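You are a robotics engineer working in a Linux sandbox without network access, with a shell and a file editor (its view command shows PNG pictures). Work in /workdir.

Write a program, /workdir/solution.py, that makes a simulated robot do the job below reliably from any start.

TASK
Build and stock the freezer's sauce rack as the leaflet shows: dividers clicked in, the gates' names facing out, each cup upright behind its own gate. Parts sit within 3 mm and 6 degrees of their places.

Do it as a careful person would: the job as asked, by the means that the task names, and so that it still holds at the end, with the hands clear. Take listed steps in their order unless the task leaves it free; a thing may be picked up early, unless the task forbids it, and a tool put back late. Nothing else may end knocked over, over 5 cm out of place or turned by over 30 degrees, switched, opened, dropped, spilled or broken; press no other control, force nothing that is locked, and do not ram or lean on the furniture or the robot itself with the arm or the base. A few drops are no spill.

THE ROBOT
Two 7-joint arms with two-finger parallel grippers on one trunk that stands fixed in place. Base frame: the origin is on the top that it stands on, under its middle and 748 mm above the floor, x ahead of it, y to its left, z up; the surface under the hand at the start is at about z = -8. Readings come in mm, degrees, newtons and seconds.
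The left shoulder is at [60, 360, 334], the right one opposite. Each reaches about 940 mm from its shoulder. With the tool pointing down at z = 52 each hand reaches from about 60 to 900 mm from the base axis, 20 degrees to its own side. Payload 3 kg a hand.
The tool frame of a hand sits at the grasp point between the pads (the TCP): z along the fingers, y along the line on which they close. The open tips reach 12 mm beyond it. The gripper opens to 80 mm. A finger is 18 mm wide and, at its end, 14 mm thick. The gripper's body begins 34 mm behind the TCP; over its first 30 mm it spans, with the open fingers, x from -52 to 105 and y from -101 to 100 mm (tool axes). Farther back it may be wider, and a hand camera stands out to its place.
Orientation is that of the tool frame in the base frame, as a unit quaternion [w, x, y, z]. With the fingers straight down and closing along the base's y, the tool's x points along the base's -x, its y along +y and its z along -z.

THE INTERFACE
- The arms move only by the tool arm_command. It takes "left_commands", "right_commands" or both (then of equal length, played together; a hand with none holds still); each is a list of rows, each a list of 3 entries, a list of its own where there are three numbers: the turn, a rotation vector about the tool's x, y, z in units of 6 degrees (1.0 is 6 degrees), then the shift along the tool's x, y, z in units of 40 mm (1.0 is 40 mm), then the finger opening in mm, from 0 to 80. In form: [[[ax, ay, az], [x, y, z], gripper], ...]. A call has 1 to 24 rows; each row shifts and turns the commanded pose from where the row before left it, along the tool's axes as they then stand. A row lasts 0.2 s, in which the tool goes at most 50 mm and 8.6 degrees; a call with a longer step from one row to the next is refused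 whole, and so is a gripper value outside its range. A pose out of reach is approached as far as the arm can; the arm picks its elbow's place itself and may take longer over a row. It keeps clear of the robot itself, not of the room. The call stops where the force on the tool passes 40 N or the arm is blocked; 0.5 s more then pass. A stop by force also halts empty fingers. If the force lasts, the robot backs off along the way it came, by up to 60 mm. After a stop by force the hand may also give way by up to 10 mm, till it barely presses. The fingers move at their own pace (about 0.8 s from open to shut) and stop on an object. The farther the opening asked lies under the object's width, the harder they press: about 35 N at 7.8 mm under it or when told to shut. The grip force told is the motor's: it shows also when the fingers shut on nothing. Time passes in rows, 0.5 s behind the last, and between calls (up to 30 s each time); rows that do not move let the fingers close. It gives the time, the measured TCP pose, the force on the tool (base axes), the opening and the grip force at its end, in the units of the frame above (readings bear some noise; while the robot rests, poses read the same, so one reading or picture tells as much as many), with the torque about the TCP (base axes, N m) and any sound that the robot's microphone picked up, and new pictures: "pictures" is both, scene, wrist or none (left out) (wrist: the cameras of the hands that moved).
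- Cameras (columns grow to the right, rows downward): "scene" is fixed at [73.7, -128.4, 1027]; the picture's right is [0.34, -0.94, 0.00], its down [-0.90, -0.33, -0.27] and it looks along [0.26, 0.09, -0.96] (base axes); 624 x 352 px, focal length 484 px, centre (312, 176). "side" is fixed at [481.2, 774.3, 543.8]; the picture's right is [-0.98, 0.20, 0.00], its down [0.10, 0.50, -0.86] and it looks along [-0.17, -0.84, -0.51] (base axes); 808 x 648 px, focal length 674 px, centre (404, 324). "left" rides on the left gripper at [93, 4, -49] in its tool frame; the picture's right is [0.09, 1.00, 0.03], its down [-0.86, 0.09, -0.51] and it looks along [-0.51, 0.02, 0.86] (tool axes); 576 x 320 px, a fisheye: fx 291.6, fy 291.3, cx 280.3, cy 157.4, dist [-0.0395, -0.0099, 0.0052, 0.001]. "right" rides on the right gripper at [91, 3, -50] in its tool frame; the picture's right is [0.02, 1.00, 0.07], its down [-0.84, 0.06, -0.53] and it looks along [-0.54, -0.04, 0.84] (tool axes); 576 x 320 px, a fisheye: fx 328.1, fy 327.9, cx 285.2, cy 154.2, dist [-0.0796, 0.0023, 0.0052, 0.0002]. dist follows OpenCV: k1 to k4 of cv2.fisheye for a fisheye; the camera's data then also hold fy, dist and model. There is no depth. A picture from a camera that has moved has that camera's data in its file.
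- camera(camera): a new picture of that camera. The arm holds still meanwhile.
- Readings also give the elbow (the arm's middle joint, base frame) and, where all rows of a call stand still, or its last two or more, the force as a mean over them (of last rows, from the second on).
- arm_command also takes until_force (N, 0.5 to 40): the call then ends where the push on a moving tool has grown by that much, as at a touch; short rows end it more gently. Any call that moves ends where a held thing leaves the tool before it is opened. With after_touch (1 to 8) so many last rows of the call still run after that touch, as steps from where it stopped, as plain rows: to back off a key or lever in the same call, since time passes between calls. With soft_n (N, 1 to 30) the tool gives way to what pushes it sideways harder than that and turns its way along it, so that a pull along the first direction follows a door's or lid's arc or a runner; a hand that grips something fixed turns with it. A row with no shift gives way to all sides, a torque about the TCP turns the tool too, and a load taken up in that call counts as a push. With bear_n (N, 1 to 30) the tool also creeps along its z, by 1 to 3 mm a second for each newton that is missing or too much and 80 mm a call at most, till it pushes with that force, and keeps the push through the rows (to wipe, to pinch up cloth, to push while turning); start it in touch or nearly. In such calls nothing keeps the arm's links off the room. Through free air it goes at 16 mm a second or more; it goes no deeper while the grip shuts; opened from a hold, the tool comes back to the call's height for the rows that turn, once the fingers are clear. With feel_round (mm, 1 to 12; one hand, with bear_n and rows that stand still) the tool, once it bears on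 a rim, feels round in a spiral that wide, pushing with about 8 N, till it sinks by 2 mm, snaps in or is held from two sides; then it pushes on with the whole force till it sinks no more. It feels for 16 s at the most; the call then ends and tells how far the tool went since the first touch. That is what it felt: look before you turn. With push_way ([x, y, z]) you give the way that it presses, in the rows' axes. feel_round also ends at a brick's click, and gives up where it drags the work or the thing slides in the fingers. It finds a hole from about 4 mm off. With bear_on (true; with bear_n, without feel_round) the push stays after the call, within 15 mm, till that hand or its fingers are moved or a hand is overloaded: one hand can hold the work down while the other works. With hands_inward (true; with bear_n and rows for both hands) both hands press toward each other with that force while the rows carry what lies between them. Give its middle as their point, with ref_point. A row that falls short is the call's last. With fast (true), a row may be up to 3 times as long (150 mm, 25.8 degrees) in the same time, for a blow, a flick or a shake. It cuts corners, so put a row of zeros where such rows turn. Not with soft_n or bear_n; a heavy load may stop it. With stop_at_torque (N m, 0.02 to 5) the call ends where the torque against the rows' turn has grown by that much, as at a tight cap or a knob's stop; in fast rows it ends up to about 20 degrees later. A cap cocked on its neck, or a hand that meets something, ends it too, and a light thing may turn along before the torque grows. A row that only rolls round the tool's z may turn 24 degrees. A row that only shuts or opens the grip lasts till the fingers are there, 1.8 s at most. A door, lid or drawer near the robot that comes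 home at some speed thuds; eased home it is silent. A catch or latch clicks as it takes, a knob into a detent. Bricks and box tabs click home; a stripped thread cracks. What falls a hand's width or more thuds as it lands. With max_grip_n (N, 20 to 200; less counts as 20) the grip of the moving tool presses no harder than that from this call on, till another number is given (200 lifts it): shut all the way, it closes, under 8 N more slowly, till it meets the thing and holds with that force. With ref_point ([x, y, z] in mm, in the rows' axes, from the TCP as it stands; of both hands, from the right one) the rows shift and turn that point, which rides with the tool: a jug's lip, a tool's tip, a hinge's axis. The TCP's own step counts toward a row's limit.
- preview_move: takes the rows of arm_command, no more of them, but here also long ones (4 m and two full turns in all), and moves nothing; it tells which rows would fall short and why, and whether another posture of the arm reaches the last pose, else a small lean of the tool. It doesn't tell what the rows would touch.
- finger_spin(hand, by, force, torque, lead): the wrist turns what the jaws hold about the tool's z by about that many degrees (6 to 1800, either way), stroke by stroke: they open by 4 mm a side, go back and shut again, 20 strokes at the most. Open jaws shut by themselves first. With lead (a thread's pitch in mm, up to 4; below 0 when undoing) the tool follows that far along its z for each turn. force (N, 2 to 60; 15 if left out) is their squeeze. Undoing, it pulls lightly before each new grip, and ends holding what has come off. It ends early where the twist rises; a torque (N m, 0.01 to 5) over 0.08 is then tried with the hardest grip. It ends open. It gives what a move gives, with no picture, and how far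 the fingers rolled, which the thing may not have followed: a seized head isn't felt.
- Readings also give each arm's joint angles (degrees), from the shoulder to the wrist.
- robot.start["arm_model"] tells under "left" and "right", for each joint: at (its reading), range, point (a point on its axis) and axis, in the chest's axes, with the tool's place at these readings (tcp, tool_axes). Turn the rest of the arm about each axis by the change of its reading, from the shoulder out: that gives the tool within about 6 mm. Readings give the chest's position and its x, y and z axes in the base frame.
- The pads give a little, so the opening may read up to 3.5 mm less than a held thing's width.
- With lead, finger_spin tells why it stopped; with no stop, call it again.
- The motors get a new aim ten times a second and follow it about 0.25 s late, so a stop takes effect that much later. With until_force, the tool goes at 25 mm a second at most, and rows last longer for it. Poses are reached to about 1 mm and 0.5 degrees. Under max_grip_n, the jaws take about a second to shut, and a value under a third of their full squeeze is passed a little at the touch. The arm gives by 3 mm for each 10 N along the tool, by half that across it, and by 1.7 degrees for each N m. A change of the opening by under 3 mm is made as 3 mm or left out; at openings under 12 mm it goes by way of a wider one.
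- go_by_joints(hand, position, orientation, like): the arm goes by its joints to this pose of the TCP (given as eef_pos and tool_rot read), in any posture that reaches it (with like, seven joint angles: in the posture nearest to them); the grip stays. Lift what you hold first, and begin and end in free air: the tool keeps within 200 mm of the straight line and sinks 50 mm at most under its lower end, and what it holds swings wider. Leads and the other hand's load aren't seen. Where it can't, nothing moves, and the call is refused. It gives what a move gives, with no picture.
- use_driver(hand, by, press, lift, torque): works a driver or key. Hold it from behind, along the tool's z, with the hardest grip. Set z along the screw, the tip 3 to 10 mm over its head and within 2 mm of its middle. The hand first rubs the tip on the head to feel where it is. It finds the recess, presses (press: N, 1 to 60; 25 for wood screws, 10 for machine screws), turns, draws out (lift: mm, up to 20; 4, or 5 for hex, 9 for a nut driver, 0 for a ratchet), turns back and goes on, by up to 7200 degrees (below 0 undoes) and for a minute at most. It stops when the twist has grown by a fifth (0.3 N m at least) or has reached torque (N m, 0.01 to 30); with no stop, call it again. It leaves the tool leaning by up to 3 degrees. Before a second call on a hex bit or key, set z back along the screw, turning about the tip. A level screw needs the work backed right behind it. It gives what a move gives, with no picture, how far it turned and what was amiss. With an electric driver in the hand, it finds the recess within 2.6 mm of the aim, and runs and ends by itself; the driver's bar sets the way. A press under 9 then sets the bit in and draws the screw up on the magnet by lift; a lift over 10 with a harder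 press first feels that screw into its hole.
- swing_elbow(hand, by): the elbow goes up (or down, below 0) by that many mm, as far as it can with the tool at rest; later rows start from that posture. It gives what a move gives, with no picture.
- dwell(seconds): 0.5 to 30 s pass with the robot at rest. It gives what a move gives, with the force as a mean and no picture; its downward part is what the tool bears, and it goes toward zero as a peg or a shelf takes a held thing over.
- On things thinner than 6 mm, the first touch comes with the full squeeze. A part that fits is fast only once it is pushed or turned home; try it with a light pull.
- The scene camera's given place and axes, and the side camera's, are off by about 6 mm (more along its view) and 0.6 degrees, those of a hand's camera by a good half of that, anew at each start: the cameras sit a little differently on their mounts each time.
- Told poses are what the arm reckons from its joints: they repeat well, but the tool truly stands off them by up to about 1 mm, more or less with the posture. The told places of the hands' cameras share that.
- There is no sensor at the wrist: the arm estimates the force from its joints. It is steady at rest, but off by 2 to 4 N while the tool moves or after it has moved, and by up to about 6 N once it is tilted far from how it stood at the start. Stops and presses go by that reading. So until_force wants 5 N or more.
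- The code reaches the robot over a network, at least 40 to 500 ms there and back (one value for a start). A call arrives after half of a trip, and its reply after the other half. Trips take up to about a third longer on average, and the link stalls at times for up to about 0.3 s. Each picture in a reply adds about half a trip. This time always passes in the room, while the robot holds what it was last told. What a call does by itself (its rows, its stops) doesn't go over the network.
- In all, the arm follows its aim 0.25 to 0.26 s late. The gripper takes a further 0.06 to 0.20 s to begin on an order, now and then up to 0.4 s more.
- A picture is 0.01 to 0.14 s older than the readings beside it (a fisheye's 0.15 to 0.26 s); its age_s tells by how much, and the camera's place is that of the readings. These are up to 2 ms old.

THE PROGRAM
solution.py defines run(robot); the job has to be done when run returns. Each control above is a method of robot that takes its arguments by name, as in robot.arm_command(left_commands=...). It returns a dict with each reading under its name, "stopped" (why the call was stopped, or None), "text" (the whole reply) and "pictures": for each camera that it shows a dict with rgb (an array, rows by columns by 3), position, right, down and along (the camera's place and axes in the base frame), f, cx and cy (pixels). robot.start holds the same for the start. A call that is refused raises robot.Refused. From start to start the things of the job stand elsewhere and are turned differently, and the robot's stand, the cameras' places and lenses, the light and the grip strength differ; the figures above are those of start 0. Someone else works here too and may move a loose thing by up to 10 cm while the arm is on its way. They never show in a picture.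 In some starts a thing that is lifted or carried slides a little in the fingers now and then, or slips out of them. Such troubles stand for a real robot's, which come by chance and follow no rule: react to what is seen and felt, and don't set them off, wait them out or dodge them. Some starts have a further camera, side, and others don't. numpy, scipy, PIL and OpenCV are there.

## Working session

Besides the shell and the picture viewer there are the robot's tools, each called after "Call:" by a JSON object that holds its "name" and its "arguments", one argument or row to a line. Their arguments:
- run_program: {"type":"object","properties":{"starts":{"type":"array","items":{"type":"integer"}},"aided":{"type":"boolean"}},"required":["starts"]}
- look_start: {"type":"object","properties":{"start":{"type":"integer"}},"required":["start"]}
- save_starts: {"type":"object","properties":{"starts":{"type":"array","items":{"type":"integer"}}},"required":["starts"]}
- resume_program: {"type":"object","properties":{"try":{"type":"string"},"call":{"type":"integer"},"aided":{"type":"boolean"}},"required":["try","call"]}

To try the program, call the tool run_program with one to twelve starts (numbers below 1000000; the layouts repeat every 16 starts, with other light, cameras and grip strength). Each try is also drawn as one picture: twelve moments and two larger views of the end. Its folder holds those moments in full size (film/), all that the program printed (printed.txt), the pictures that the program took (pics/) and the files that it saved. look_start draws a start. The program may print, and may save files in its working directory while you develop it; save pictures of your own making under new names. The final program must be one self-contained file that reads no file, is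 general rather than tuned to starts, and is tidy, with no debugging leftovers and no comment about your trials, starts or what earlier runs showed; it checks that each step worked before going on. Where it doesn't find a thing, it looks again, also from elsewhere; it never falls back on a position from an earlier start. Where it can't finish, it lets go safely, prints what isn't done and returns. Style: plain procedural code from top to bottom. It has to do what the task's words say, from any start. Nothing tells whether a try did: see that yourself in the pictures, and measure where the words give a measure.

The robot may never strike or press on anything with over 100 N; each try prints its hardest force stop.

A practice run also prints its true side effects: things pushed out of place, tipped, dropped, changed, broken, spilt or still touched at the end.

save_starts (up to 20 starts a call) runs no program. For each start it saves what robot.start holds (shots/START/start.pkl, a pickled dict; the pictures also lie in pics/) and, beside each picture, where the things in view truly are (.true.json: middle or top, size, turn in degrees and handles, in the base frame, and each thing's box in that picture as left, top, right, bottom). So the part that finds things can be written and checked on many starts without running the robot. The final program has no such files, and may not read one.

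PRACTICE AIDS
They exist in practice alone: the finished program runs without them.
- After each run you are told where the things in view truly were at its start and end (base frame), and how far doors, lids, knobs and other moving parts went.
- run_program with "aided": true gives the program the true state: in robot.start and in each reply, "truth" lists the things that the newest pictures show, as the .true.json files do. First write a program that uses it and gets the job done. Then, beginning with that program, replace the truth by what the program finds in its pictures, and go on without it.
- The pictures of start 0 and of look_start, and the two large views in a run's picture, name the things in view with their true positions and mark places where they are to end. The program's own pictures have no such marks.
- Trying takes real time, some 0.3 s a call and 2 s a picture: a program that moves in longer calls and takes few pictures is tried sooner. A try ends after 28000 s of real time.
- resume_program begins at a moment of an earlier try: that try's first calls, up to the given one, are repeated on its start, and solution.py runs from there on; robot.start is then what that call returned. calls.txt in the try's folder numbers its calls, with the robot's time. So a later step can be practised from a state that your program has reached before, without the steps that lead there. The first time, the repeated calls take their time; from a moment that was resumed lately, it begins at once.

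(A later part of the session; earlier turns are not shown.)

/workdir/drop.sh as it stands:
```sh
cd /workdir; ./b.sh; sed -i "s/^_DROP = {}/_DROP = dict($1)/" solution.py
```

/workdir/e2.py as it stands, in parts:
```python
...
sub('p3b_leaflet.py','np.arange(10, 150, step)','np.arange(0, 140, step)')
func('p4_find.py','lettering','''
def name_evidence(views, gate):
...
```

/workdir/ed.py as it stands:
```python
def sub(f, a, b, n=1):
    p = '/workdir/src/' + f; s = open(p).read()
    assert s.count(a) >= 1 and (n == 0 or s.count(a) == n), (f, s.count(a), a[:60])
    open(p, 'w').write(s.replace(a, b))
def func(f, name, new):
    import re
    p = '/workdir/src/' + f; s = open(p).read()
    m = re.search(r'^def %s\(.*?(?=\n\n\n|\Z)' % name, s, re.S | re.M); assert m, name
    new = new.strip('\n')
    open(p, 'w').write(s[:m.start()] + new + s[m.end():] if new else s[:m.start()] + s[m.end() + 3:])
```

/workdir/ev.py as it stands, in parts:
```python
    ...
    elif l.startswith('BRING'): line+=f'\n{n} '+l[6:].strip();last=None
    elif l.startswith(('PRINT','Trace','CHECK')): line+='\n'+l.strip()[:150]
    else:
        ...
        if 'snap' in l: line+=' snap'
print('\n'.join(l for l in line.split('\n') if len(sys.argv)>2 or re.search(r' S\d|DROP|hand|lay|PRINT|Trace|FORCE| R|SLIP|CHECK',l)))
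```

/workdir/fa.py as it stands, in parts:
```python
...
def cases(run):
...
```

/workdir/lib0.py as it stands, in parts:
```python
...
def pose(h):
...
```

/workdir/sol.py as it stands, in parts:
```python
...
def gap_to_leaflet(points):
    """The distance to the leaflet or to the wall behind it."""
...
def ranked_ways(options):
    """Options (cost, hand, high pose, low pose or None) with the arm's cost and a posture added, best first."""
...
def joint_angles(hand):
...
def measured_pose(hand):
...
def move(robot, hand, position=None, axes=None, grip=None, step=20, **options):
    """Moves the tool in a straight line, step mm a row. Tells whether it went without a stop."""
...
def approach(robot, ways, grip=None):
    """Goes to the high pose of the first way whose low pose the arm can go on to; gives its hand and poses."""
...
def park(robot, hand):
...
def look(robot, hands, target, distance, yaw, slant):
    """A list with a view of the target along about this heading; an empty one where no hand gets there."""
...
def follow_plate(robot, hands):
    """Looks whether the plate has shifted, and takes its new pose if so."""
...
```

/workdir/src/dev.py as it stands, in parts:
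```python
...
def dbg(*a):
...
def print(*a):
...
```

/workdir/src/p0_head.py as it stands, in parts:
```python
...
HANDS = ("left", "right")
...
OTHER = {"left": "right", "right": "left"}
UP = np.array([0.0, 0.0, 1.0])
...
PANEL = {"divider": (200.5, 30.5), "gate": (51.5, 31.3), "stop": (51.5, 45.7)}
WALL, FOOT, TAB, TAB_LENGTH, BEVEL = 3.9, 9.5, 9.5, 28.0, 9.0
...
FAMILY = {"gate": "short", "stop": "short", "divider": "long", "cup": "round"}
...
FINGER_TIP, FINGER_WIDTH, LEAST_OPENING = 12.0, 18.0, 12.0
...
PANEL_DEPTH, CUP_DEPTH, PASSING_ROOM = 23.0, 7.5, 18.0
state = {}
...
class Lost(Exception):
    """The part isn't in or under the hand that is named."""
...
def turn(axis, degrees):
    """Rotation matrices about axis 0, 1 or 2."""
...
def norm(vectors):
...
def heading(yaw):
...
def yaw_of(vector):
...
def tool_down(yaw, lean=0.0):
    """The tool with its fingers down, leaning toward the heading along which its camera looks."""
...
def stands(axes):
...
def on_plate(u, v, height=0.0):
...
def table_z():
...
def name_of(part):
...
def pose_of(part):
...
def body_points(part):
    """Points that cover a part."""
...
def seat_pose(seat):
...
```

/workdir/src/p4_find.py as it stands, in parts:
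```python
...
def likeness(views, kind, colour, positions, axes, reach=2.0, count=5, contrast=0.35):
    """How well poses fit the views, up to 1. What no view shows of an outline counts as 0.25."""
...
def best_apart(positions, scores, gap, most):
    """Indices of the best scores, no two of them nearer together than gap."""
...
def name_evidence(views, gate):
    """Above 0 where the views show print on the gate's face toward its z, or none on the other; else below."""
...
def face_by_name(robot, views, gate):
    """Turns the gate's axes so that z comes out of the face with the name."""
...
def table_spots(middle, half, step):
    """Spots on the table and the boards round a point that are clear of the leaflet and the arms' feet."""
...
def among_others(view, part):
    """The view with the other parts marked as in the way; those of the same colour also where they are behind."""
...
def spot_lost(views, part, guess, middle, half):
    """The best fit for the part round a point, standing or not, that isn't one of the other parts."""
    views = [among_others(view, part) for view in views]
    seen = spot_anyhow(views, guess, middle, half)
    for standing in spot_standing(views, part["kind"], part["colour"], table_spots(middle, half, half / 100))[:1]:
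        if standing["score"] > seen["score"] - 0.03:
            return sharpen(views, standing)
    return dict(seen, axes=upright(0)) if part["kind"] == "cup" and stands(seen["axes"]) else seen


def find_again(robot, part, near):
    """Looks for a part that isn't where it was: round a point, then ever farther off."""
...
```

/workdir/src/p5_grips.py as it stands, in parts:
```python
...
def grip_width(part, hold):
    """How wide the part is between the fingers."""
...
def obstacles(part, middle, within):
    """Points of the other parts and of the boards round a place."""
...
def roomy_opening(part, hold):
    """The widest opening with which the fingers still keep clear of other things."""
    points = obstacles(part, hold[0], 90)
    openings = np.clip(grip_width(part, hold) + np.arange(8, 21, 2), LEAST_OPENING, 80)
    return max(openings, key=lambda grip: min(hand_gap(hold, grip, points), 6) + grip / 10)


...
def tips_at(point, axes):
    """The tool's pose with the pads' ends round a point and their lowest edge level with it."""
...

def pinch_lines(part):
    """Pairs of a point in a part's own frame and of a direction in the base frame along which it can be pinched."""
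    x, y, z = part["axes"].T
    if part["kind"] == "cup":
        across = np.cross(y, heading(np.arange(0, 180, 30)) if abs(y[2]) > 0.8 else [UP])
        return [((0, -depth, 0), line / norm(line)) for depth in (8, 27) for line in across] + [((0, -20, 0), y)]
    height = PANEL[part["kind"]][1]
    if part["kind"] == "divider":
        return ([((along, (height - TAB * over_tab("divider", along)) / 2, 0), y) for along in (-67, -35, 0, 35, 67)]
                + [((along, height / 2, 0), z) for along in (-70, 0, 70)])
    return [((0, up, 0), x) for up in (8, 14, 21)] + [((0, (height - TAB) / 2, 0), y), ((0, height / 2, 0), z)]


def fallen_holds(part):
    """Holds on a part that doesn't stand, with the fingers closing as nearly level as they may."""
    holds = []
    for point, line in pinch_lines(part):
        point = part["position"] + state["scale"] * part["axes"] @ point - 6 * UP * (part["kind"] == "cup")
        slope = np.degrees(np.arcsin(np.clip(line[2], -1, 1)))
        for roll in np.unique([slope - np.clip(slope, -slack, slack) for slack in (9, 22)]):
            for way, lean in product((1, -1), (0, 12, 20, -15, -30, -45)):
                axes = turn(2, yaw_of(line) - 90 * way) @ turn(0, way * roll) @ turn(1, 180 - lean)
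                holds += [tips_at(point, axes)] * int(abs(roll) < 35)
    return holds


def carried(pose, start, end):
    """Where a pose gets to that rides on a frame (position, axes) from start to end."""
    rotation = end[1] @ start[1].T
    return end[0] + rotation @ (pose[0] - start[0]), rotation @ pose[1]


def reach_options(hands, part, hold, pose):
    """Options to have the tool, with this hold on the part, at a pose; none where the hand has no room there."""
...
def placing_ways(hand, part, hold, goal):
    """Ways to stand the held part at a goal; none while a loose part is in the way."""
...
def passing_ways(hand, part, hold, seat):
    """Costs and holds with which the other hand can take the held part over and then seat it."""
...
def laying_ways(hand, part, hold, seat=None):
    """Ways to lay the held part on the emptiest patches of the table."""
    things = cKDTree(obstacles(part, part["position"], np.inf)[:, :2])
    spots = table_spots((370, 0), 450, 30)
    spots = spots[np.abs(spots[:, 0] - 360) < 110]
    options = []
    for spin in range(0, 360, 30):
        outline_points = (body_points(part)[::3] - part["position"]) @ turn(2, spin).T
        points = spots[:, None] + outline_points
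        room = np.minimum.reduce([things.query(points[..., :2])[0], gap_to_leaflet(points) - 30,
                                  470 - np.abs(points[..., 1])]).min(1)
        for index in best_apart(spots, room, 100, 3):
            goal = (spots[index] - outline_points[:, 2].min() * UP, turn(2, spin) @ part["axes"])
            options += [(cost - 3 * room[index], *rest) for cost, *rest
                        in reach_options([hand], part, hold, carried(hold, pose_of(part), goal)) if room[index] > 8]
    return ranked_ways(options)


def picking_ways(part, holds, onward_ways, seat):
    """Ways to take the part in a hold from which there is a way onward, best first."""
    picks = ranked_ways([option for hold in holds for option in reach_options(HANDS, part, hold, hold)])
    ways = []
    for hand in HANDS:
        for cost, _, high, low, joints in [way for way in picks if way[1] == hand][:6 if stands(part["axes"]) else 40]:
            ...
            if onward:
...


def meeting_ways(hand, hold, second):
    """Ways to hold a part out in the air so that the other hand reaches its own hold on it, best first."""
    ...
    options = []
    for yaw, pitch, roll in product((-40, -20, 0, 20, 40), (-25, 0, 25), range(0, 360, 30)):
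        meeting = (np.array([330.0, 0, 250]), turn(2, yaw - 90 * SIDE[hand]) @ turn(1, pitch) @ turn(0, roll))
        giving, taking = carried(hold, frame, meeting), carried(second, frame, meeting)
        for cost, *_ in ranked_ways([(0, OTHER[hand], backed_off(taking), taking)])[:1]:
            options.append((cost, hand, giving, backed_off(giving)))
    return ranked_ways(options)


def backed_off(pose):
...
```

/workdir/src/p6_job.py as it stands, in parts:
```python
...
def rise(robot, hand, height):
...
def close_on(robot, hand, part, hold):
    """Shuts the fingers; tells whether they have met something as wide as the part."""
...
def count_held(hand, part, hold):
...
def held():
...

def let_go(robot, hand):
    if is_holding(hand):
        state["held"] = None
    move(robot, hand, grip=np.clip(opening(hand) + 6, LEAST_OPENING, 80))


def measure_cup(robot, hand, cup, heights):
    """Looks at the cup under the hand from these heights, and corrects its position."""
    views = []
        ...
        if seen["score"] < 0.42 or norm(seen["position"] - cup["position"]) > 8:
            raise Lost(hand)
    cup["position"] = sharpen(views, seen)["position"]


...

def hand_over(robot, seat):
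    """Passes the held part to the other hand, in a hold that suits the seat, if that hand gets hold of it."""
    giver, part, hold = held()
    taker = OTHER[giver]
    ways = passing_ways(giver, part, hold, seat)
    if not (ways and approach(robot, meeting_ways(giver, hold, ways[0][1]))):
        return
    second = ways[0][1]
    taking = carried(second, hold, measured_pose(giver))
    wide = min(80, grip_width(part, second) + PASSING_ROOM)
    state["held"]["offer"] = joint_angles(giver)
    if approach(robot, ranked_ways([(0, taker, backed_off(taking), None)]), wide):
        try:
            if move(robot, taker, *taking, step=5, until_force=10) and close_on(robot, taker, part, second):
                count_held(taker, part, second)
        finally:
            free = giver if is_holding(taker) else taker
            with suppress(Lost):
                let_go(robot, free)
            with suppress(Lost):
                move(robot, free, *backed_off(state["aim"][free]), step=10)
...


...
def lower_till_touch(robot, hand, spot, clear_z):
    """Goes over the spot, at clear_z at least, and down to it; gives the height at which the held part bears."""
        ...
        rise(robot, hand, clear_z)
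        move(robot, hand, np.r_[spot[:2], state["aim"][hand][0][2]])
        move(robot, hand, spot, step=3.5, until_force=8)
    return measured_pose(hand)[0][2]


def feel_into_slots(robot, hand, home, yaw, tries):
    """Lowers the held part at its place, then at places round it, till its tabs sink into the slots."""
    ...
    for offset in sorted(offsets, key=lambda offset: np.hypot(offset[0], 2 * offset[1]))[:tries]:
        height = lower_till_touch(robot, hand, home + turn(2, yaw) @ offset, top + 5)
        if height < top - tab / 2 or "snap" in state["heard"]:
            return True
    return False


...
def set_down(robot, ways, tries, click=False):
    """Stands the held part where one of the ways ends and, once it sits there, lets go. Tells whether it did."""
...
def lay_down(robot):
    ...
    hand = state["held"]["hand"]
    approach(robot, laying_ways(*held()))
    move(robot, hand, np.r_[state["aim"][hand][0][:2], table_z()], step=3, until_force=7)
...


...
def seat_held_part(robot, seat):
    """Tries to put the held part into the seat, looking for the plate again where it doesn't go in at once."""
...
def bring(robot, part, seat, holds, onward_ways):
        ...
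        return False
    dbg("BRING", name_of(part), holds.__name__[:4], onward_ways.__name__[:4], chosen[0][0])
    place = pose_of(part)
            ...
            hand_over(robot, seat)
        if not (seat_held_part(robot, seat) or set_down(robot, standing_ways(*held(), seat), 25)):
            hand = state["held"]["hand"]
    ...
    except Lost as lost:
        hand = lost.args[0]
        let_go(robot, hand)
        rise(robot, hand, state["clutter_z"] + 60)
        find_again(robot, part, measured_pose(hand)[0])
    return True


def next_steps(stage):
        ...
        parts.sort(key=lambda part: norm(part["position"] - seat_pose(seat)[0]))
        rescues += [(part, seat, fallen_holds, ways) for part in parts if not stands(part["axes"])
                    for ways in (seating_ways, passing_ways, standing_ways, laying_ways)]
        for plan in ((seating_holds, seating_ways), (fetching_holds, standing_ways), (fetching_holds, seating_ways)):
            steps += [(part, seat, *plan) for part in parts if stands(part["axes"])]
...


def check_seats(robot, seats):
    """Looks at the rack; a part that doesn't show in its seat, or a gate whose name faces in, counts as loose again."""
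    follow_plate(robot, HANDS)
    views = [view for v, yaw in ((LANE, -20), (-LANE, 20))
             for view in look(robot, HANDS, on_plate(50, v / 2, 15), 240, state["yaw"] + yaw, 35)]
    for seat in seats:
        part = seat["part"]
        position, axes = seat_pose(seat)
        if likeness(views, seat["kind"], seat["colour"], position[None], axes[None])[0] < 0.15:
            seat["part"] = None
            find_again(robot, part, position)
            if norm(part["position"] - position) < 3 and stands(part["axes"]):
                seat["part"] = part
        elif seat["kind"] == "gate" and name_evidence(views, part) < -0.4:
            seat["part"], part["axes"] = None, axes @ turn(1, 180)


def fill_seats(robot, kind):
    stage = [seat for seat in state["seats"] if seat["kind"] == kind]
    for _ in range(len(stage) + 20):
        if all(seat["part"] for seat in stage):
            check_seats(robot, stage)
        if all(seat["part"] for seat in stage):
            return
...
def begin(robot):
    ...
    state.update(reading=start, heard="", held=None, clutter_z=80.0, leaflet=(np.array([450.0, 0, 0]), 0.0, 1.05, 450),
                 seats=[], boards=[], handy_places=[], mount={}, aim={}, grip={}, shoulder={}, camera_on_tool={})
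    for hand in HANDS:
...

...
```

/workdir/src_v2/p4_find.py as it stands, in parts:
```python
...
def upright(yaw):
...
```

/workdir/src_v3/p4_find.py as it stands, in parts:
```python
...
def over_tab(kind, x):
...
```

```bash
cd /workdir && python3 - <<'E'
from ed import *
sub('p4_find.py','seen["score"] - 0.03','seen["score"] - (0.12 if part["kind"] == "divider" else 0.04)')
sub('p5_grips.py','6) + grip / 10)','6) + grip / 30)')
func('p5_grips.py','pinch_lines','''
def pinch_lines(part):
    """Pairs of a point in a part's own frame and of a direction in the base frame along which it can be pinched."""
    x, y, z = part["axes"].T
    if part["kind"] == "cup":
        across = np.cross(y, heading(np.arange(0, 180, 30)) if abs(y[2]) > 0.8 else [UP])
        return [((0, -depth, 0), line / norm(line)) for depth in (5, 17, 28) for line in across] + [((0, -20, 0), y)]
    height = PANEL[part["kind"]][1]
    if part["kind"] == "divider":
        return ([((along, (height - TAB * over_tab("divider", along)) / 2, 0), y) for along in (-67, -35, 0, 35, 67)]
                + [((along, height / 2, 0), z) for along in (-70, 0, 70)])
    return ([((0, up, 0), x) for up in (4, 9, 15, 21, height - 5)] + [((0, (height - TAB) / 2, 0), y)]
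            + [((along, height / 2, 0), z) for along in (-14, 0, 14)])
''')
func('p5_grips.py','fallen_holds','''
def fallen_holds(part):
    """Holds on a part that doesn't stand, with the fingers closing as nearly level as they may."""
    holds = []
    for (point, line), higher in product(pinch_lines(part), (-6, 9) if part["kind"] == "cup" else (0,)):
        point = part["position"] + state["scale"] * part["axes"] @ point + higher * UP
        slope = np.degrees(np.arcsin(np.clip(line[2], -1, 1)))
        rolls = np.unique([slope - np.clip(slope, -slack, slack) for slack in (9, 24)])
        for roll, way, lean in product(rolls[np.abs(rolls) < 35], (1, -1), (0, 12, 20, -15, -30, -45)):
            holds.append(tips_at(point, turn(2, yaw_of(line) - 90 * way) @ turn(0, way * roll) @ tool_down(0, lean)))
    return holds
''')
func('p5_grips.py','standing_ways','''
def empty_places(part):
    """The room and the pose for a few places where the part, turned as it is, has the table to itself."""
    spots = table_spots((360, 0), 450, 25)
    spots = spots[(np.abs(spots[:, 0] - 360) < 110) & (spots[:, 2] == table_z())]
    points = spots[:, None] + body_points(part)[::3] - part["position"]
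    things = cKDTree(obstacles(part, 0, np.inf)[:, :2])
    room = np.minimum.reduce([things.query(points[..., :2])[0], gap_to_leaflet(points) - 40,
                              470 - np.abs(points[..., 1])]).min(1)
    lift = (part["position"][2] - body_points(part)[:, 2].min()) * UP
    return [(room[index], (spots[index] + lift, part["axes"])) for index in best_apart(spots, room, 90, 5)
            if room[index] > 8]


def standing_ways(hand, part, hold, seat):
    """Ways to stand the held part where one like it has been easy to take; a cup also on the empty table."""
    goals = [goal for kind, goal in state["handy_places"] if FAMILY[kind] == FAMILY[seat["kind"]]]
    if seat["kind"] == "cup":
        goals += [goal for _, goal in empty_places(part, upright(0))]
    if stands(part["axes"]) and not state["held"] and any(norm(goal[0] - part["position"]) < 5 for goal in goals):
        return []
    return next(filter(None, (placing_ways(hand, part, hold, goal) for goal in goals)), [])
''')
sub('p5_grips.py','''def empty_places(part):
    """The room and the pose for a few places where the part, turned as it is, has the table to itself."""
''','''def empty_places(part, axes):
    """The room and the pose for a few places where the part, with these axes, has the table to itself."""
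    body = body_points(dict(part, position=0, axes=axes))
''')
sub('p5_grips.py','body_points(part)[::3] - part["position"]\n    things','body[::3]\n    things')
sub('p5_grips.py','''    lift = (part["position"][2] - body_points(part)[:, 2].min()) * UP
    return [(room[index], (spots[index] + lift, part["axes"])) for index in best_apart(spots, room, 90, 5)
            if room[index] > 8]''','''    return [(room[index], (spots[index] - body[:, 2].min() * UP, axes))
            for index in best_apart(spots, room, 90, 5) if room[index] > 8]''')
func('p5_grips.py','laying_ways','''
def laying_ways(hand, part, hold):
    """Ways to lay the held part on the empty table, aslant so that it won't stay on an edge."""
    options = []
    for yaw in range(0, 360, 30):
        slanted = tool_down(yaw, -15) @ turn(0, 15 * (grip_width(part, hold) < 20))
        for room, goal in empty_places(part, slanted @ hold[1].T @ part["axes"]):
            options += [(cost - 3 * room, *rest)
                        for cost, *rest in reach_options([hand], part, hold, carried(hold, pose_of(part), goal))]
    return ranked_ways(options)
''')
sub('p5_grips.py','slanted = tool_down(yaw, -15) @','slanted = tool_down(yaw, -15 * (part["kind"] != "divider")) @')
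sub('p5_grips.py','''    """Ways to take the part in a hold from which there is a way onward, best first."""
    picks = ranked_ways([option for hold in holds for option in reach_options(HANDS, part, hold, hold)])
''','''    """Ways to take the part, best first; with onward_ways, only in holds for which that gives a way."""
    picks = ranked_ways([option for hold in holds for option in reach_options(HANDS, part, hold, hold)
                         if not has_failed(hold)])
    if not onward_ways:
        return picks
''')
sub('p5_grips.py','def picking_ways(','''def has_failed(hold):
    """Whether the fingers have missed twice in about this pose."""
    return sum(norm(hold[0] - miss[0]) < 7 and abs(hold[1][:, 1] @ miss[1][:, 1]) > 0.97 for miss in state["misses"]) > 1


def picking_ways(''')
sub('p5_grips.py','''    for yaw, pitch, roll in product((-40, -20, 0, 20, 40), (-25, 0, 25), range(0, 360, 30)):
        meeting = (np.array([330.0, 0, 250]), turn''','''    for height, yaw, pitch, roll in product((170, 250), (-35, 0, 35), (-20, 0, 20), range(0, 360, 30)):
        meeting = (np.array([330.0, 0, height]), turn''')
sub('p5_grips.py','options.append((cost, hand, giving','options.append((cost + height / 4, hand, giving')
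sub('p6_job.py','standing_ways, laying_ways)]','standing_ways, None)]')
sub('p6_job.py','onward_ways.__name__[:4]','onward_ways and onward_ways.__name__[:4]')
sub('p6_job.py','handy_places=[], ','handy_places=[], misses=[],\n                 ')
sub('p6_job.py','''hold):
        raise Lost(hand)
    count_held''','''hold):
        state["misses"].append(hold)
        raise Lost(hand)
    count_held''')
func('p6_job.py','hand_over','''
def hand_over(robot, seat):
    """Passes the held part to the other hand, in a hold that suits the seat, if that hand gets hold of it."""
    giver, part, hold = held()
    taker = OTHER[giver]
    ways = passing_ways(giver, part, hold, seat)
    if not (ways and approach(robot, meeting_ways(giver, hold, ways[0][1]))):
        return
    second = ways[0][1]
    taking = carried(second, hold, measured_pose(giver))
    wide = min(80, grip_width(part, second) + PASSING_ROOM)
    state["held"]["offer"] = joint_angles(giver)
    if (approach(robot, ranked_ways([(0, taker, backed_off(taking), None)]), wide)
            and move(robot, taker, *taking, step=5, until_force=10) and close_on(robot, taker, part, second)):
        count_held(taker, part, second)
    free = OTHER[state["held"]["hand"]]
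    withdraw(robot, free)
    park(robot, free)
    state["held"].pop("offer", None)
''')
sub('p6_job.py','def measure_cup(','''def withdraw(robot, hand):
    """Opens the fingers a little, and takes them away from the other hand and from the work."""
    let_go(robot, hand)
    if norm(measured_pose("left")[0] - measured_pose("right")[0]) < 110:
        move(robot, hand, *backed_off(state["aim"][hand]), step=10)
    rise(robot, hand, state["clutter_z"] + 60)


def measure_cup(''')
sub('p6_job.py','''    let_go(robot, hand)
    rise(robot, hand, state["clutter_z"] + 60)


# ---''','''    withdraw(robot, hand)


# ---''')
sub('p6_job.py','''        hand = lost.args[0]
        let_go(robot, hand)
        rise(robot, hand, state["clutter_z"] + 60)
        find_again(robot, part, measured_pose(hand)[0])
''','''        near = measured_pose(lost.args[0])[0]
        withdraw(robot, lost.args[0])
        find_again(robot, part, near)
''')
sub('p6_job.py','''        move(robot, hand, np.r_[spot[:2], state["aim"][hand][0][2]])
''','''        move(robot, hand, np.r_[spot[:2], state["aim"][hand][0][2]], until_force=8)
''')
sub('p6_job.py','''        height = lower_till_touch(robot, hand, home + turn(2, yaw) @ offset, top + 5)
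        if height < top - tab / 2 or "snap" in state["heard"]:
            return True
''','''        spot = home + turn(2, yaw) @ offset
        height = lower_till_touch(robot, hand, spot, top + 5)
        if abs(top - height - tab) < 3.5 or height < home[2] + 3 or "snap" in state["heard"]:
            return True
        if height < top - tab:
            # What was taken for the top was a neighbour's edge.
            return tries > 3 and feel_into_slots(robot, hand, spot, yaw, tries - 3)
''')
func('p6_job.py','check_seats','''
def check_seats(robot, seats):
    """Looks at the rack; a part that doesn't show in its seat, or a gate whose name faces in, counts as loose again."""
    follow_plate(robot, HANDS)
    seats = [seat for seat in seats if seat["kind"] != "divider"]
    views = [view for v, yaw, slant in ((40, -20, 38), (-40, 20, 38), (0, 0, 10)) if seats
             for view in look(robot, HANDS, on_plate(np.mean([seat["u"] for seat in seats]), v, 15), 230,
                              state["yaw"] + yaw, slant)]
    for seat in seats:
        part = seat["part"]
        position, axes = seat_pose(seat)
        seen = [among_others(view, part) for view in views]
        dbg("CHECK", name_of(seat), likeness(seen, seat["kind"], seat["colour"], position[None], axes[None]), seat["kind"] == "gate" and name_evidence(views, part))
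        if likeness(seen, seat["kind"], seat["colour"], position[None], axes[None])[0] < 0.6:
            seat["part"] = None
            find_again(robot, part, position)
            if stands(part["axes"]) and norm(part["position"] - position) < 2.7:
                seat["part"] = part
        elif seat["kind"] == "gate" and name_evidence(views, part) < -0.5:
            face_by_name(robot, [], part)
        if seat["kind"] == "gate" and part["axes"][:, 2] @ axes[:, 2] < 0:
            seat["part"] = None
''')
E
sed -i "s/elif l.startswith(('PRINT','Trace','CHECK')): line/elif l.startswith('CHECK'): w=l.split();line+=f' C{w[1][0]}{w[2][0]}{w[3]}{w[-1][:4] if w[2]==\"gate\" else \"\"}'\n    elif l.startswith(('PRINT','Trace')): line/; s/|SLIP|CHECK/|SLIP| C..\\\\[/" ev.py
./drop.sh "divider=.3,gate=.5,stop=.5,cup=.35"; export OMP_NUM_THREADS=1 OPENBLAS_NUM_THREADS=1; cat > t19.py <<'E'
from fa import *
import time
for a in sys.argv[1:]:
    run,ns=a.split(':');C={c['n']:c for c in cases(run)}
    for n in map(int,ns.split(',')):
        c=C[n];state.update(c['state']);state.setdefault('misses',[]);p=c['part'];p.update(spot_lost(c['views'],p,p,c['mid'],45))
        seat=[s for s in state['seats'] if name_of(s)==name_of(p) and not s['part']][0];H=fallen_holds(p);print(a,n,len(H),sum(bool(reach_options(HANDS,p,h,h)) for h in H),end=' ')
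        for on in (seating_ways,passing_ways,standing_ways,None):
            t=time.time();W=picking_ways(p,H,on,seat);print(on and on.__name__[:4],len(W),f'{time.time()-t:.0f}s',end='; ')
            if W and on is passing_ways: t=time.time();M=meeting_ways(W[0][1],W[0][3],on(W[0][1],p,W[0][3],seat)[0][1]);print('meet',len(M),M[0][2][0],f'{time.time()-t:.0f}s',end='; ')
        t=time.time();print('lay',W and len(laying_ways(W[0][1],p,W[0][3])),f'{time.time()-t:.0f}s')
E
(timeout 500 python3 t19.py 015_start16:270,331,362 015_start22:861,471 015_start25:606 015_start27:147,1075 > v/o1.txt 2>&1 & timeout 400 python3 t2.py 013_start10 010_start3 010_start7| cut -c1-240; wait); cat v/o1.txt
```

```text
10: 
015_start16:270,331,362 270 168 36 seat 13 1s; pass 0 2s; stan 28 2s; None 161 1s; lay 25 0s
015_start16:270,331,362 331 144 4 seat 0 1s; pass 0 1s; stan 0 1s; None 19 0s; lay 22 0s
015_start16:270,331,362 362 72 0 seat 0 0s; pass 0 0s; stan 0 0s; None 0 0s; lay [] 0s
015_start22:861,471 861 120 54 seat 6 6s; pass 0 3s; stan 4 24s; None 231 1s; lay 50 0s
015_start22:861,471 471 84 59 seat 0 1s; pass 0 1s; stan 4 3s; None 69 1s; lay 97 0s
015_start25:606 606 120 54 seat 0 5s; pass 2 3s; meet 68 [330.   0. 170.] 1s; stan 0 21s; None 197 1s; lay 68 0s
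015_start27:147,1075 147 60 24 seat 0 4s; pass 22 2s; meet 47 [330.   0. 170.] 1s; stan 0 4s; None 70 0s; lay 5 0s
015_start27:147,1075 1075 48 48 seat 0 1s; pass 11 1s; meet 55 [330.   0. 170.] 1s; stan 0 2s; None 91 0s; lay 48 0sTraceback (most recent call last):
  File "/workdir/t2.py", line 27, in <module>
    if all(s['part'] for s in stage) or not step(stage):break
                                            ~~~~^^^^^^^
  File "/workdir/t2.py", line 13, in step
    W=picking_ways(p,holds(p),on,s)
  File "/workdir/sol.py", line 1285, in picking_ways
    if not has_failed(hold)])
           ~~~~~~~~~~^^^^^^
  File "/workdir/sol.py", line 1279, in has_failed
    return sum(norm(hold[0] - miss[0]) < 7 and abs(hold[1][:, 1] @ miss[1][:, 1]) > 0.97 for miss in state["misses"]) > 1
                                                                                                     ~~~~~^^^^^^^^^^
KeyError: 'misses'
```

```bash
cd /workdir && python3 - <<'E'
from ed import *
sub('p5_grips.py','def carried(','''def rough_holds(part):
    """Holds from straight above at any heading: across the part's middle, or on what sticks up highest."""
    points = body_points(part)
    holds = []
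    for point, yaw in product((points.mean(0), points[points[:, 2].argmax()] - 6 * UP), range(0, 360, 12)):
        hold = tips_at(point, tool_down(yaw))
        between = between_fingers(part, hold)
        if len(between) and point[2] >= points[:, 2].mean() - 0.1:
            holds.append((hold[0] + hold[1][:, 1] * (between.min() + between.max()) / 2, hold[1]))
    return holds


def carried(''')
func('p5_grips.py','grip_width','''
def between_fingers(part, hold):
    """Where those of the part's points that the fingers close on lie along their way."""
    x, y, z = ((body_points(part) - hold[0]) @ hold[1]).T
    return y[(np.abs(x) < FINGER_WIDTH / 2) & (z < FINGER_TIP + 6 * (not stands(part["axes"])))]


def grip_width(part, hold):
    between = between_fingers(part, hold)
    return np.ptp(between) if len(between) else 0
''')
sub('p6_job.py','''        rescues += [(part, seat, fallen_holds, ways) for part in parts if not stands(part["axes"])
                    for ways in (seating_ways, passing_ways, standing_ways, None)]
''','''        for plan in ((fallen_holds, seating_ways), (fallen_holds, passing_ways), (fallen_holds, None), (rough_holds, None)):
            rescues += [(part, seat, *plan) for part in parts if not stands(part["axes"])]
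''')
sub('p6_job.py','''        if not (seat_held_part(robot, seat) or set_down(robot, standing_ways(*held(), seat), 25)):''','''        if not (onward_ways and (seat_held_part(robot, seat) or set_down(robot, standing_ways(*held(), seat), 25))):''')
E
./drop.sh "divider=.3,gate=.5,stop=.5,cup=.35"; sed -i 's/handy_places=\[\],/handy_places=[],misses=[],/' t2.py; sed -i "s/^        t=time.time();print('lay'/        print('rough',len(picking_ways(p,rough_holds(p),None,seat)),end=' ')\n&/" t19.py; export OMP_NUM_THREADS=1 OPENBLAS_NUM_THREADS=1; (timeout 500 python3 t19.py 015_start16:331,362 > v/o1.txt 2>&1 & timeout 400 python3 t2.py 013_start10 010_start3 010_start7| cut -c1-240; wait); cat v/o1.txt
```

```text
10: dL8 dR8 dR9 dR11 gR5 STANgR32 gR7 gR13 sR10 sR4 sR4 STANcL93/-35 cL20 cL32 cL23 cL29 cL35 cR64/-10 t 16
3: dL7 dL7 dL7 dR10 gR5 gR17 gR58/-10 sR7 sL18 sR14 cL32 cL46/10 cL53/10 STANcR75/-35 cL32 cL66/10 STANcR73/-35 cL33 t 14
7: dR16 dR8 dR9 dR10 gR9 gR14 gL17 sR11 sR4 sR4 cR81/-10 cL35 cL70/10 STANcR105/-45 cR81/-10 cL54/10 cL50/10 t 13
015_start16:331,362 331 144 4 seat 0 0s; pass 0 1s; stan 0 1s; None 19 0s; rough 117 lay 22 0s
015_start16:331,362 362 72 0 seat 0 0s; pass 0 0s; stan 0 0s; None 0 0s; rough 32 lay [] 0s
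```

Call:
{"name": "run_program", "arguments": {
  "starts": [19,20,21,23,24,26,28,29],
  "aided": true
}}

```text
start 19: the program ran to its end; ended at 1669 s after 1057 calls; force stops 0; side effects: none; picture: runs/016_start19/film.png
truly, at the start (base frame, mm): red marinara gate middle [432.0, -465.0, 16.0], turned 94.0 degrees; black back stop middle [364.0, -315.0, 23.0], turned -86.0 degrees; red marinara cup middle [198.0, -294.0, 11.0], turned -92.0 degrees; red marinara cup middle [154.0, -199.0, 11.0], turned -98.0 degrees; red marinara cup middle [193.0, -529.0, 11.0], turned -2.0 degrees; yellow alfredo gate middle [375.0, -469.0, 16.0], turned 94.0 degrees; black back stop middle [427.0, -388.0, 23.0], turned 94.0 degrees; yellow alfredo cup middle [278.0, -299.0, 11.0], turned -93.0 degrees; green pesto gate middle [370.0, -392.0, 16.0], turned 94.0 degrees; black back stop middle [422.0, -311.0, 23.0], turned -86.0 degrees; green pesto cup middle [252.0, -363.0, 11.0], turned -96.0 degrees; green pesto cup middle [256.0, -468.0, 11.0], turned 122.0 degrees; white divider middle [365.0, 248.0, 15.0], turned 104.0 degrees; white divider middle [376.0, 205.0, 15.0], turned 104.0 degrees; white divider middle [386.0, 162.0, 15.0], turned 104.0 degrees; white divider middle [397.0, 118.0, 15.0], turned 104.0 degrees
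truly, at the end (base frame, mm): red marinara gate middle [257.0, -18.0, 15.0], turned -106.0 degrees; black back stop middle [299.0, -96.0, 23.0], turned -106.0 degrees; red marinara cup middle [340.0, -41.0, 25.0], turned -157.0 degrees; red marinara cup middle [286.0, -27.0, 25.0], turned 175.0 degrees; red marinara cup middle [393.0, -56.0, 25.0], turned 129.0 degrees; yellow alfredo gate middle [240.0, -78.0, 15.0], turned -106.0 degrees; black back stop middle [335.0, -171.0, 23.0], turned 74.0 degrees; yellow alfredo cup middle [269.0, -88.0, 25.0], turned -65.0 degrees; green pesto gate middle [222.0, -140.0, 15.0], turned -106.0 degrees; black back stop middle [424.0, -65.0, 23.0], turned -106.0 degrees; green pesto cup middle [253.0, -148.0, 25.0], turned -119.0 degrees; green pesto cup middle [305.0, -163.0, 25.0], turned -142.0 degrees; white divider middle [356.0, -13.0, 15.0], turned 74.0 degrees; white divider middle [339.0, -74.0, 15.0], turned 74.0 degrees; white divider middle [322.0, -135.0, 15.0], turned 74.0 degrees; white divider middle [304.0, -196.0, 15.0], turned 74.0 degrees

start 20: the program ran to its end; ended at 1546 s after 871 calls; force stops 0; side effects: none; picture: runs/016_start20/film.png
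truly, at the start (base frame, mm): red marinara gate middle [511.0, -138.0, 17.0], turned 107.0 degrees; black back stop middle [455.0, -154.0, 24.0], turned -73.0 degrees; red marinara cup middle [346.0, -148.0, 12.0], turned -52.0 degrees; red marinara cup middle [179.0, -186.0, 12.0], turned -74.0 degrees; red marinara cup middle [373.0, -352.0, 12.0], turned -111.0 degrees; yellow alfredo gate middle [477.0, -229.0, 17.0], turned 106.0 degrees; black back stop middle [533.0, -212.0, 24.0], turned -70.0 degrees; yellow alfredo cup middle [392.0, -217.0, 12.0], turned 76.0 degrees; green pesto gate middle [556.0, -287.0, 17.0], turned -70.0 degrees; black back stop middle [500.0, -304.0, 24.0], turned -77.0 degrees; green pesto cup middle [223.0, -271.0, 12.0], turned -50.0 degrees; green pesto cup middle [231.0, -370.0, 12.0], turned -161.0 degrees; white divider middle [260.0, 346.0, 16.0], turned 142.0 degrees; white divider middle [296.0, 319.0, 16.0], turned 142.0 degrees; white divider middle [331.0, 291.0, 16.0], turned 142.0 degrees; white divider middle [367.0, 264.0, 16.0], turned 142.0 degrees
truly, at the end (base frame, mm): red marinara gate middle [238.0, 72.0, 16.0], turned -80.0 degrees; black back stop middle [411.0, 101.0, 23.0], turned -80.0 degrees; red marinara cup middle [269.0, 77.0, 25.0], turned 11.0 degrees; red marinara cup middle [324.0, 86.0, 25.0], turned 36.0 degrees; red marinara cup middle [380.0, 97.0, 25.0], turned 76.0 degrees; yellow alfredo gate middle [249.0, 8.0, 16.0], turned -80.0 degrees; black back stop middle [310.0, 19.0, 23.0], turned -80.0 degrees; yellow alfredo cup middle [279.0, 14.0, 25.0], turned 66.0 degrees; green pesto gate middle [260.0, -56.0, 16.0], turned -80.0 degrees; black back stop middle [377.0, -35.0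, 23.0], turned -80.0 degrees; green pesto cup middle [291.0, -50.0, 25.0], turned -124.0 degrees; green pesto cup middle [345.0, -41.0, 25.0], turned 30.0 degrees; white divider middle [327.0, 120.0, 16.0], turned 100.0 degrees; white divider middle [338.0, 56.0, 16.0], turned 100.0 degrees; white divider middle [348.0, -8.0, 16.0], turned 100.0 degrees; white divider middle [359.0, -71.0, 16.0], turned -80.0 degrees

start 21: the program ran to its end; ended at 1421 s after 838 calls; force stops 0; side effects: lane stop0 was dropped, not set down; picture: runs/016_start21/film.png
truly, at the start (base frame, mm): red marinara gate middle [405.0, -292.0, 18.0], turned -96.0 degrees; black back stop middle [462.0, -298.0, 25.0], turned -96.0 degrees; red marinara cup middle [156.0, -102.0, 13.0], turned -82.0 degrees; red marinara cup middle [330.0, -283.0, 13.0], turned -103.0 degrees; red marinara cup middle [175.0, -453.0, 13.0], turned -165.0 degrees; yellow alfredo gate middle [389.0, -442.0, 18.0], turned 84.0 degrees; black back stop middle [397.0, -367.0, 25.0], turned 84.0 degrees; yellow alfredo cup middle [289.0, -360.0, 13.0], turned -89.0 degrees; green pesto gate middle [445.0, -448.0, 18.0], turned -96.0 degrees; black back stop middle [454.0, -373.0, 25.0], turned 84.0 degrees; green pesto cup middle [117.0, -188.0, 13.0], turned -88.0 degrees; green pesto cup middle [306.0, -446.0, 13.0], turned -111.0 degrees; white divider middle [384.0, 279.0, 18.0], turned 83.0 degrees; white divider middle [379.0, 236.0, 18.0], turned 83.0 degrees; white divider middle [374.0, 193.0, 18.0], turned 83.0 degrees; white divider middle [369.0, 149.0, 18.0], turned 83.0 degrees
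truly, at the end (base frame, mm): red marinara gate middle [225.0, -40.0, 18.0], turned -77.0 degrees; black back stop middle [482.0, -130.0, -3.0], turned 5.0 degrees; red marinara cup middle [156.0, -102.0, 13.0], turned -82.0 degrees; red marinara cup middle [330.0, -283.0, 13.0], turned -103.0 degrees; red marinara cup middle [175.0, -453.0, 13.0], turned -165.0 degrees; yellow alfredo gate middle [255.0, -162.0, 18.0], turned -77.0 degrees; black back stop middle [391.0, -1.0, 25.0], turned -77.0 degrees; yellow alfredo cup middle [289.0, -360.0, 13.0], turned -89.0 degrees; green pesto gate middle [240.0, -101.0, 18.0], turned -77.0 degrees; black back stop middle [352.0, -75.0, 25.0], turned 104.0 degrees; green pesto cup middle [117.0, -188.0, 13.0], turned -88.0 degrees; green pesto cup middle [306.0, -446.0, 13.0], turned -111.0 degrees; white divider middle [308.0, 11.0, 17.0], turned 104.0 degrees; white divider middle [323.0, -49.0, 17.0], turned 104.0 degrees; white divider middle [337.0, -110.0, 17.0], turned 103.0 degrees; white divider middle [352.0, -171.0, 17.0], turned 104.0 degrees
Not done: a stop is out of reach. Not in the rack: black stop, green cup, green cup, red cup, red cup, red cup, yellow cup.

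start 23: the program ran to its end; ended at 2476 s after 1367 calls; force stops 3, the hardest at 40 N; side effects: none; picture: runs/016_start23/film.png
truly, at the start (base frame, mm): red marinara gate middle [428.0, -341.0, 18.0], turned 97.0 degrees; black back stop middle [476.0, -260.0, 25.0], turned 97.0 degrees; red marinara cup middle [288.0, -259.0, 14.0], turned -80.0 degrees; red marinara cup middle [236.0, -359.0, 14.0], turned -83.0 degrees; red marinara cup middle [150.0, -478.0, 14.0], turned 105.0 degrees; yellow alfredo gate middle [493.0, -409.0, 18.0], turned 97.0 degrees; black back stop middle [484.0, -334.0, 25.0], turned 97.0 degrees; yellow alfredo cup middle [284.0, -458.0, 14.0], turned 23.0 degrees; green pesto gate middle [420.0, -266.0, 18.0], turned -83.0 degrees; black back stop middle [437.0, -415.0, 25.0], turned 97.0 degrees; green pesto cup middle [342.0, -359.0, 14.0], turned -93.0 degrees; green pesto cup middle [198.0, -275.0, 14.0], turned -106.0 degrees; white divider middle [305.0, 277.0, 18.0], turned 91.0 degrees; white divider middle [306.0, 234.0, 18.0], turned 91.0 degrees; white divider middle [307.0, 191.0, 18.0], turned 91.0 degrees; white divider middle [307.0, 148.0, 18.0], turned 91.0 degrees
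truly, at the end (base frame, mm): red marinara gate middle [242.0, -27.0, 18.0], turned -91.0 degrees; black back stop middle [411.0, -29.0, 25.0], turned 89.0 degrees; red marinara cup middle [273.0, -28.0, 27.0], turned -65.0 degrees; red marinara cup middle [328.0, -29.0, 27.0], turned -139.0 degrees; red marinara cup middle [381.0, -30.0, 27.0], turned 151.0 degrees; yellow alfredo gate middle [241.0, -90.0, 18.0], turned -91.0 degrees; black back stop middle [302.0, -89.0, 32.0], turned 150.0 degrees; yellow alfredo cup middle [271.0, -90.0, 27.0], turned 45.0 degrees; green pesto gate middle [241.0, -152.0, 18.0], turned -91.0 degrees; black back stop middle [355.0, -153.0, 25.0], turned -91.0 degrees; green pesto cup middle [370.0, -274.0, 17.0], turned -81.0 degrees; green pesto cup middle [271.0, -152.0, 27.0], turned 157.0 degrees; white divider middle [335.0, 2.0, 17.0], turned -91.0 degrees; white divider middle [334.0, -60.0, 17.0], turned 89.0 degrees; white divider middle [333.0, -122.0, 17.0], turned 89.0 degrees; white divider middle [332.0, -184.0, 17.0], turned -91.0 degrees
Not done: a green cup was lost. Not in the rack: green cup.

start 24: the program ran to its end; ended at 460 s after 224 calls; force stops 0; side effects: none; picture: runs/016_start24/film.png
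truly, at the start (base frame, mm): red marinara gate middle [485.0, -246.0, 16.0], turned 115.0 degrees; black back stop middle [517.0, -315.0, 23.0], turned -65.0 degrees; red marinara cup middle [288.0, -364.0, 11.0], turned -95.0 degrees; red marinara cup middle [283.0, -469.0, 11.0], turned -131.0 degrees; red marinara cup middle [214.0, -404.0, 11.0], turned -54.0 degrees; yellow alfredo gate middle [549.0, -384.0, 16.0], turned 115.0 degrees; black back stop middle [569.0, -291.0, 23.0], turned -65.0 degrees; yellow alfredo cup middle [447.0, -312.0, 11.0], turned -14.0 degrees; green pesto gate middle [537.0, -222.0, 16.0], turned -65.0 degrees; black back stop middle [601.0, -360.0, 23.0], turned 115.0 degrees; green pesto cup middle [185.0, -267.0, 11.0], turned -76.0 degrees; green pesto cup middle [312.0, -277.0, 11.0], turned -95.0 degrees; white divider middle [274.0, 310.0, 15.0], turned 100.0 degrees; white divider middle [282.0, 267.0, 15.0], turned 100.0 degrees; white divider middle [290.0, 224.0, 15.0], turned 100.0 degrees; white divider middle [297.0, 181.0, 15.0], turned 100.0 degrees
truly, at the end (base frame, mm): red marinara gate middle [485.0, -246.0, 16.0], turned 115.0 degrees; black back stop middle [517.0, -315.0, 23.0], turned -65.0 degrees; red marinara cup middle [288.0, -364.0, 11.0], turned -95.0 degrees; red marinara cup middle [283.0, -469.0, 11.0], turned -131.0 degrees; red marinara cup middle [214.0, -404.0, 11.0], turned -54.0 degrees; yellow alfredo gate middle [549.0, -384.0, 16.0], turned 115.0 degrees; black back stop middle [569.0, -291.0, 23.0], turned -65.0 degrees; yellow alfredo cup middle [447.0, -312.0, 11.0], turned -14.0 degrees; green pesto gate middle [537.0, -222.0, 16.0], turned -65.0 degrees; black back stop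 middle [601.0, -360.0, 23.0], turned 115.0 degrees; green pesto cup middle [185.0, -267.0, 11.0], turned -76.0 degrees; green pesto cup middle [312.0, -277.0, 11.0], turned -95.0 degrees; white divider middle [274.0, 310.0, 15.0], turned 100.0 degrees; white divider middle [282.0, 267.0, 15.0], turned 100.0 degrees; white divider middle [290.0, 224.0, 15.0], turned 100.0 degrees; white divider middle [297.0, 181.0, 15.0], turned 100.0 degrees
Not done: not all parts were found. Not in the rack: white divider, white divider, white divider, white divider, red gate, yellow gate, green gate, black stop, black stop, black stop, yellow cup, yellow cup, red cup, red cup, red cup, green cup, green cup.

start 26: the program ran to its end; ended at 1725 s after 914 calls; force stops 1, the hardest at 40 N; side effects: none; picture: runs/016_start26/film.png
truly, at the start (base frame, mm): red marinara gate middle [474.0, -311.0, 24.0], turned 96.0 degrees; black back stop middle [482.0, -390.0, 31.0], turned 96.0 degrees; red marinara cup middle [269.0, -293.0, 19.0], turned -83.0 degrees; red marinara cup middle [191.0, -155.0, 19.0], turned -59.0 degrees; red marinara cup middle [362.0, -198.0, 19.0], turned -65.0 degrees; yellow alfredo gate middle [524.0, -225.0, 24.0], turned 96.0 degrees; black back stop middle [533.0, -304.0, 31.0], turned -80.0 degrees; yellow alfredo cup middle [211.0, -412.0, 19.0], turned -118.0 degrees; green pesto gate middle [465.0, -232.0, 24.0], turned 97.0 degrees; black back stop middle [542.0, -384.0, 31.0], turned 93.0 degrees; green pesto cup middle [370.0, -282.0, 19.0], turned -112.0 degrees; green pesto cup middle [321.0, -429.0, 19.0], turned -77.0 degrees; white divider middle [352.0, 283.0, 23.0], turned 85.0 degrees; white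 divider middle [348.0, 238.0, 23.0], turned 85.0 degrees; white divider middle [344.0, 192.0, 23.0], turned 85.0 degrees; white divider middle [340.0, 146.0, 23.0], turned 85.0 degrees
truly, at the end (base frame, mm): red marinara gate middle [261.0, 36.0, 23.0], turned -87.0 degrees; black back stop middle [328.0, -26.0, 31.0], turned -87.0 degrees; red marinara cup middle [269.0, -293.0, 19.0], turned -83.0 degrees; red marinara cup middle [191.0, -155.0, 19.0], turned -59.0 degrees; red marinara cup middle [362.0, -198.0, 19.0], turned -65.0 degrees; yellow alfredo gate middle [265.0, -31.0, 23.0], turned -87.0 degrees; black back stop middle [440.0, 45.0, 31.0], turned 93.0 degrees; yellow alfredo cup middle [211.0, -426.0, 19.0], turned -104.0 degrees; green pesto gate middle [268.0, -96.0, 23.0], turned -87.0 degrees; black back stop middle [390.0, -89.0, 31.0], turned 93.0 degrees; green pesto cup middle [370.0, -282.0, 19.0], turned -112.0 degrees; green pesto cup middle [321.0, -429.0, 19.0], turned -77.0 degrees; white divider middle [356.0, 73.0, 23.0], turned 93.0 degrees; white divider middle [360.0, 8.0, 23.0], turned 93.0 degrees; white divider middle [363.0, -58.0, 23.0], turned 93.0 degrees; white divider middle [367.0, -124.0, 23.0], turned 93.0 degrees
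Not done: a yellow cup was lost. Not in the rack: yellow cup, red cup, red cup, red cup, green cup, green cup.

start 28: the program ran to its end; ended at 1786 s after 994 calls; force stops 1, the hardest at 47 N; side effects: none; picture: runs/016_start28/film.png
truly, at the start (base frame, mm): red marinara gate middle [451.0, -243.0, 22.0], turned 104.0 degrees; black back stop middle [524.0, -303.0, 29.0], turned 106.0 degrees; red marinara cup middle [185.0, -329.0, 17.0], turned -62.0 degrees; red marinara cup middle [160.0, -121.0, 17.0], turned -109.0 degrees; red marinara cup middle [280.0, -392.0, 17.0], turned -46.0 degrees; yellow alfredo gate middle [487.0, -156.0, 22.0], turned 101.0 degrees; black back stop middle [469.0, -317.0, 29.0], turned 104.0 degrees; yellow alfredo cup middle [324.0, -162.0, 17.0], turned -81.0 degrees; green pesto gate middle [506.0, -229.0, 22.0], turned -73.0 degrees; black back stop middle [432.0, -169.0, 29.0], turned 104.0 degrees; green pesto cup middle [251.0, -239.0, 17.0], turned -105.0 degrees; green pesto cup middle [340.0, -261.0, 17.0], turned -60.0 degrees; white divider middle [360.0, 359.0, 21.0], turned 55.0 degrees; white divider middle [335.0, 323.0, 21.0], turned 55.0 degrees; white divider middle [310.0, 288.0, 21.0], turned 55.0 degrees; white divider middle [285.0, 252.0, 21.0], turned 55.0 degrees
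truly, at the end (base frame, mm): red marinara gate middle [243.0, 61.0, 21.0], turned -82.0 degrees; black back stop middle [322.0, -54.0, 29.0], turned 98.0 degrees; red marinara cup middle [383.0, 81.0, 30.0], turned 18.0 degrees; red marinara cup middle [274.0, 65.0, 30.0], turned -134.0 degrees; red marinara cup middle [328.0, 73.0, 30.0], turned 13.0 degrees; yellow alfredo gate middle [262.0, -63.0, 21.0], turned -82.0 degrees; black back stop middle [367.0, 16.0, 29.0], turned -81.0 degrees; yellow alfredo cup middle [251.0, -239.0, 17.0], turned -83.0 degrees; green pesto gate middle [253.0, -1.0, 21.0], turned -82.0 degrees; black back stop middle [412.0, 86.0, 29.0], turned 98.0 degrees; green pesto cup middle [283.0, 3.0, 30.0], turned -29.0 degrees; green pesto cup middle [338.0, 11.0, 30.0], turned -35.0 degrees; white divider middle [331.0, 106.0, 21.0], turned 98.0 degrees; white divider middle [340.0, 44.0, 21.0], turned 98.0 degrees; white divider middle [349.0, -18.0, 21.0], turned 98.0 degrees; white divider middle [358.0, -80.0, 21.0], turned 98.0 degrees
Not done: a cup is out of reach. Not in the rack: yellow cup.

start 29: the program ran to its end; ended at 703 s after 347 calls; force stops 2, the hardest at 44 N; side effects: none; picture: runs/016_start29/film.png
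truly, at the start (base frame, mm): red marinara gate middle [533.0, -256.0, 24.0], turned -73.0 degrees; black back stop middle [453.0, -198.0, 32.0], turned 107.0 degrees; red marinara cup middle [357.0, -162.0, 19.0], turned 115.0 degrees; red marinara cup middle [129.0, -168.0, 19.0], turned -101.0 degrees; red marinara cup middle [421.0, -363.0, 19.0], turned -67.0 degrees; yellow alfredo gate middle [557.0, -332.0, 24.0], turned 107.0 degrees; black back stop middle [476.0, -274.0, 32.0], turned -73.0 degrees; yellow alfredo cup middle [305.0, -416.0, 19.0], turned -82.0 degrees; green pesto gate middle [510.0, -180.0, 24.0], turned -76.0 degrees; black back stop middle [500.0, -350.0, 32.0], turned 110.0 degrees; green pesto cup middle [178.0, -307.0, 19.0], turned 140.0 degrees; green pesto cup middle [368.0, -277.0, 19.0], turned -83.0 degrees; white divider middle [301.0, 356.0, 24.0], turned 98.0 degrees; white divider middle [308.0, 311.0, 24.0], turned 98.0 degrees; white divider middle [314.0, 265.0, 24.0], turned 98.0 degrees; white divider middle [321.0, 220.0, 24.0], turned 98.0 degrees
truly, at the end (base frame, mm): red marinara gate middle [533.0, -256.0, 24.0], turned -73.0 degrees; black back stop middle [453.0, -198.0, 32.0], turned 107.0 degrees; red marinara cup middle [357.0, -162.0, 19.0], turned 115.0 degrees; red marinara cup middle [129.0, -168.0, 19.0], turned -101.0 degrees; red marinara cup middle [421.0, -363.0, 19.0], turned -67.0 degrees; yellow alfredo gate middle [557.0, -332.0, 24.0], turned 107.0 degrees; black back stop middle [476.0, -274.0, 32.0], turned -73.0 degrees; yellow alfredo cup middle [305.0, -416.0, 19.0], turned -82.0 degrees; green pesto gate middle [510.0, -180.0, 24.0], turned -76.0 degrees; black back stop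 middle [500.0, -350.0, 32.0], turned 110.0 degrees; green pesto cup middle [178.0, -307.0, 19.0], turned 140.0 degrees; green pesto cup middle [368.0, -277.0, 19.0], turned -83.0 degrees; white divider middle [297.0, 397.0, 2.0], turned -81.0 degrees; white divider middle [308.0, 35.0, 23.0], turned 105.0 degrees; white divider middle [325.0, -29.0, 23.0], turned 105.0 degrees; white divider middle [342.0, -92.0, 23.0], turned 105.0 degrees
Not done: a divider is out of reach. Not in the rack: white divider, red gate, yellow gate, green gate, black stop, black stop, black stop, yellow cup, red cup, red cup, red cup, green cup, green cup.
```

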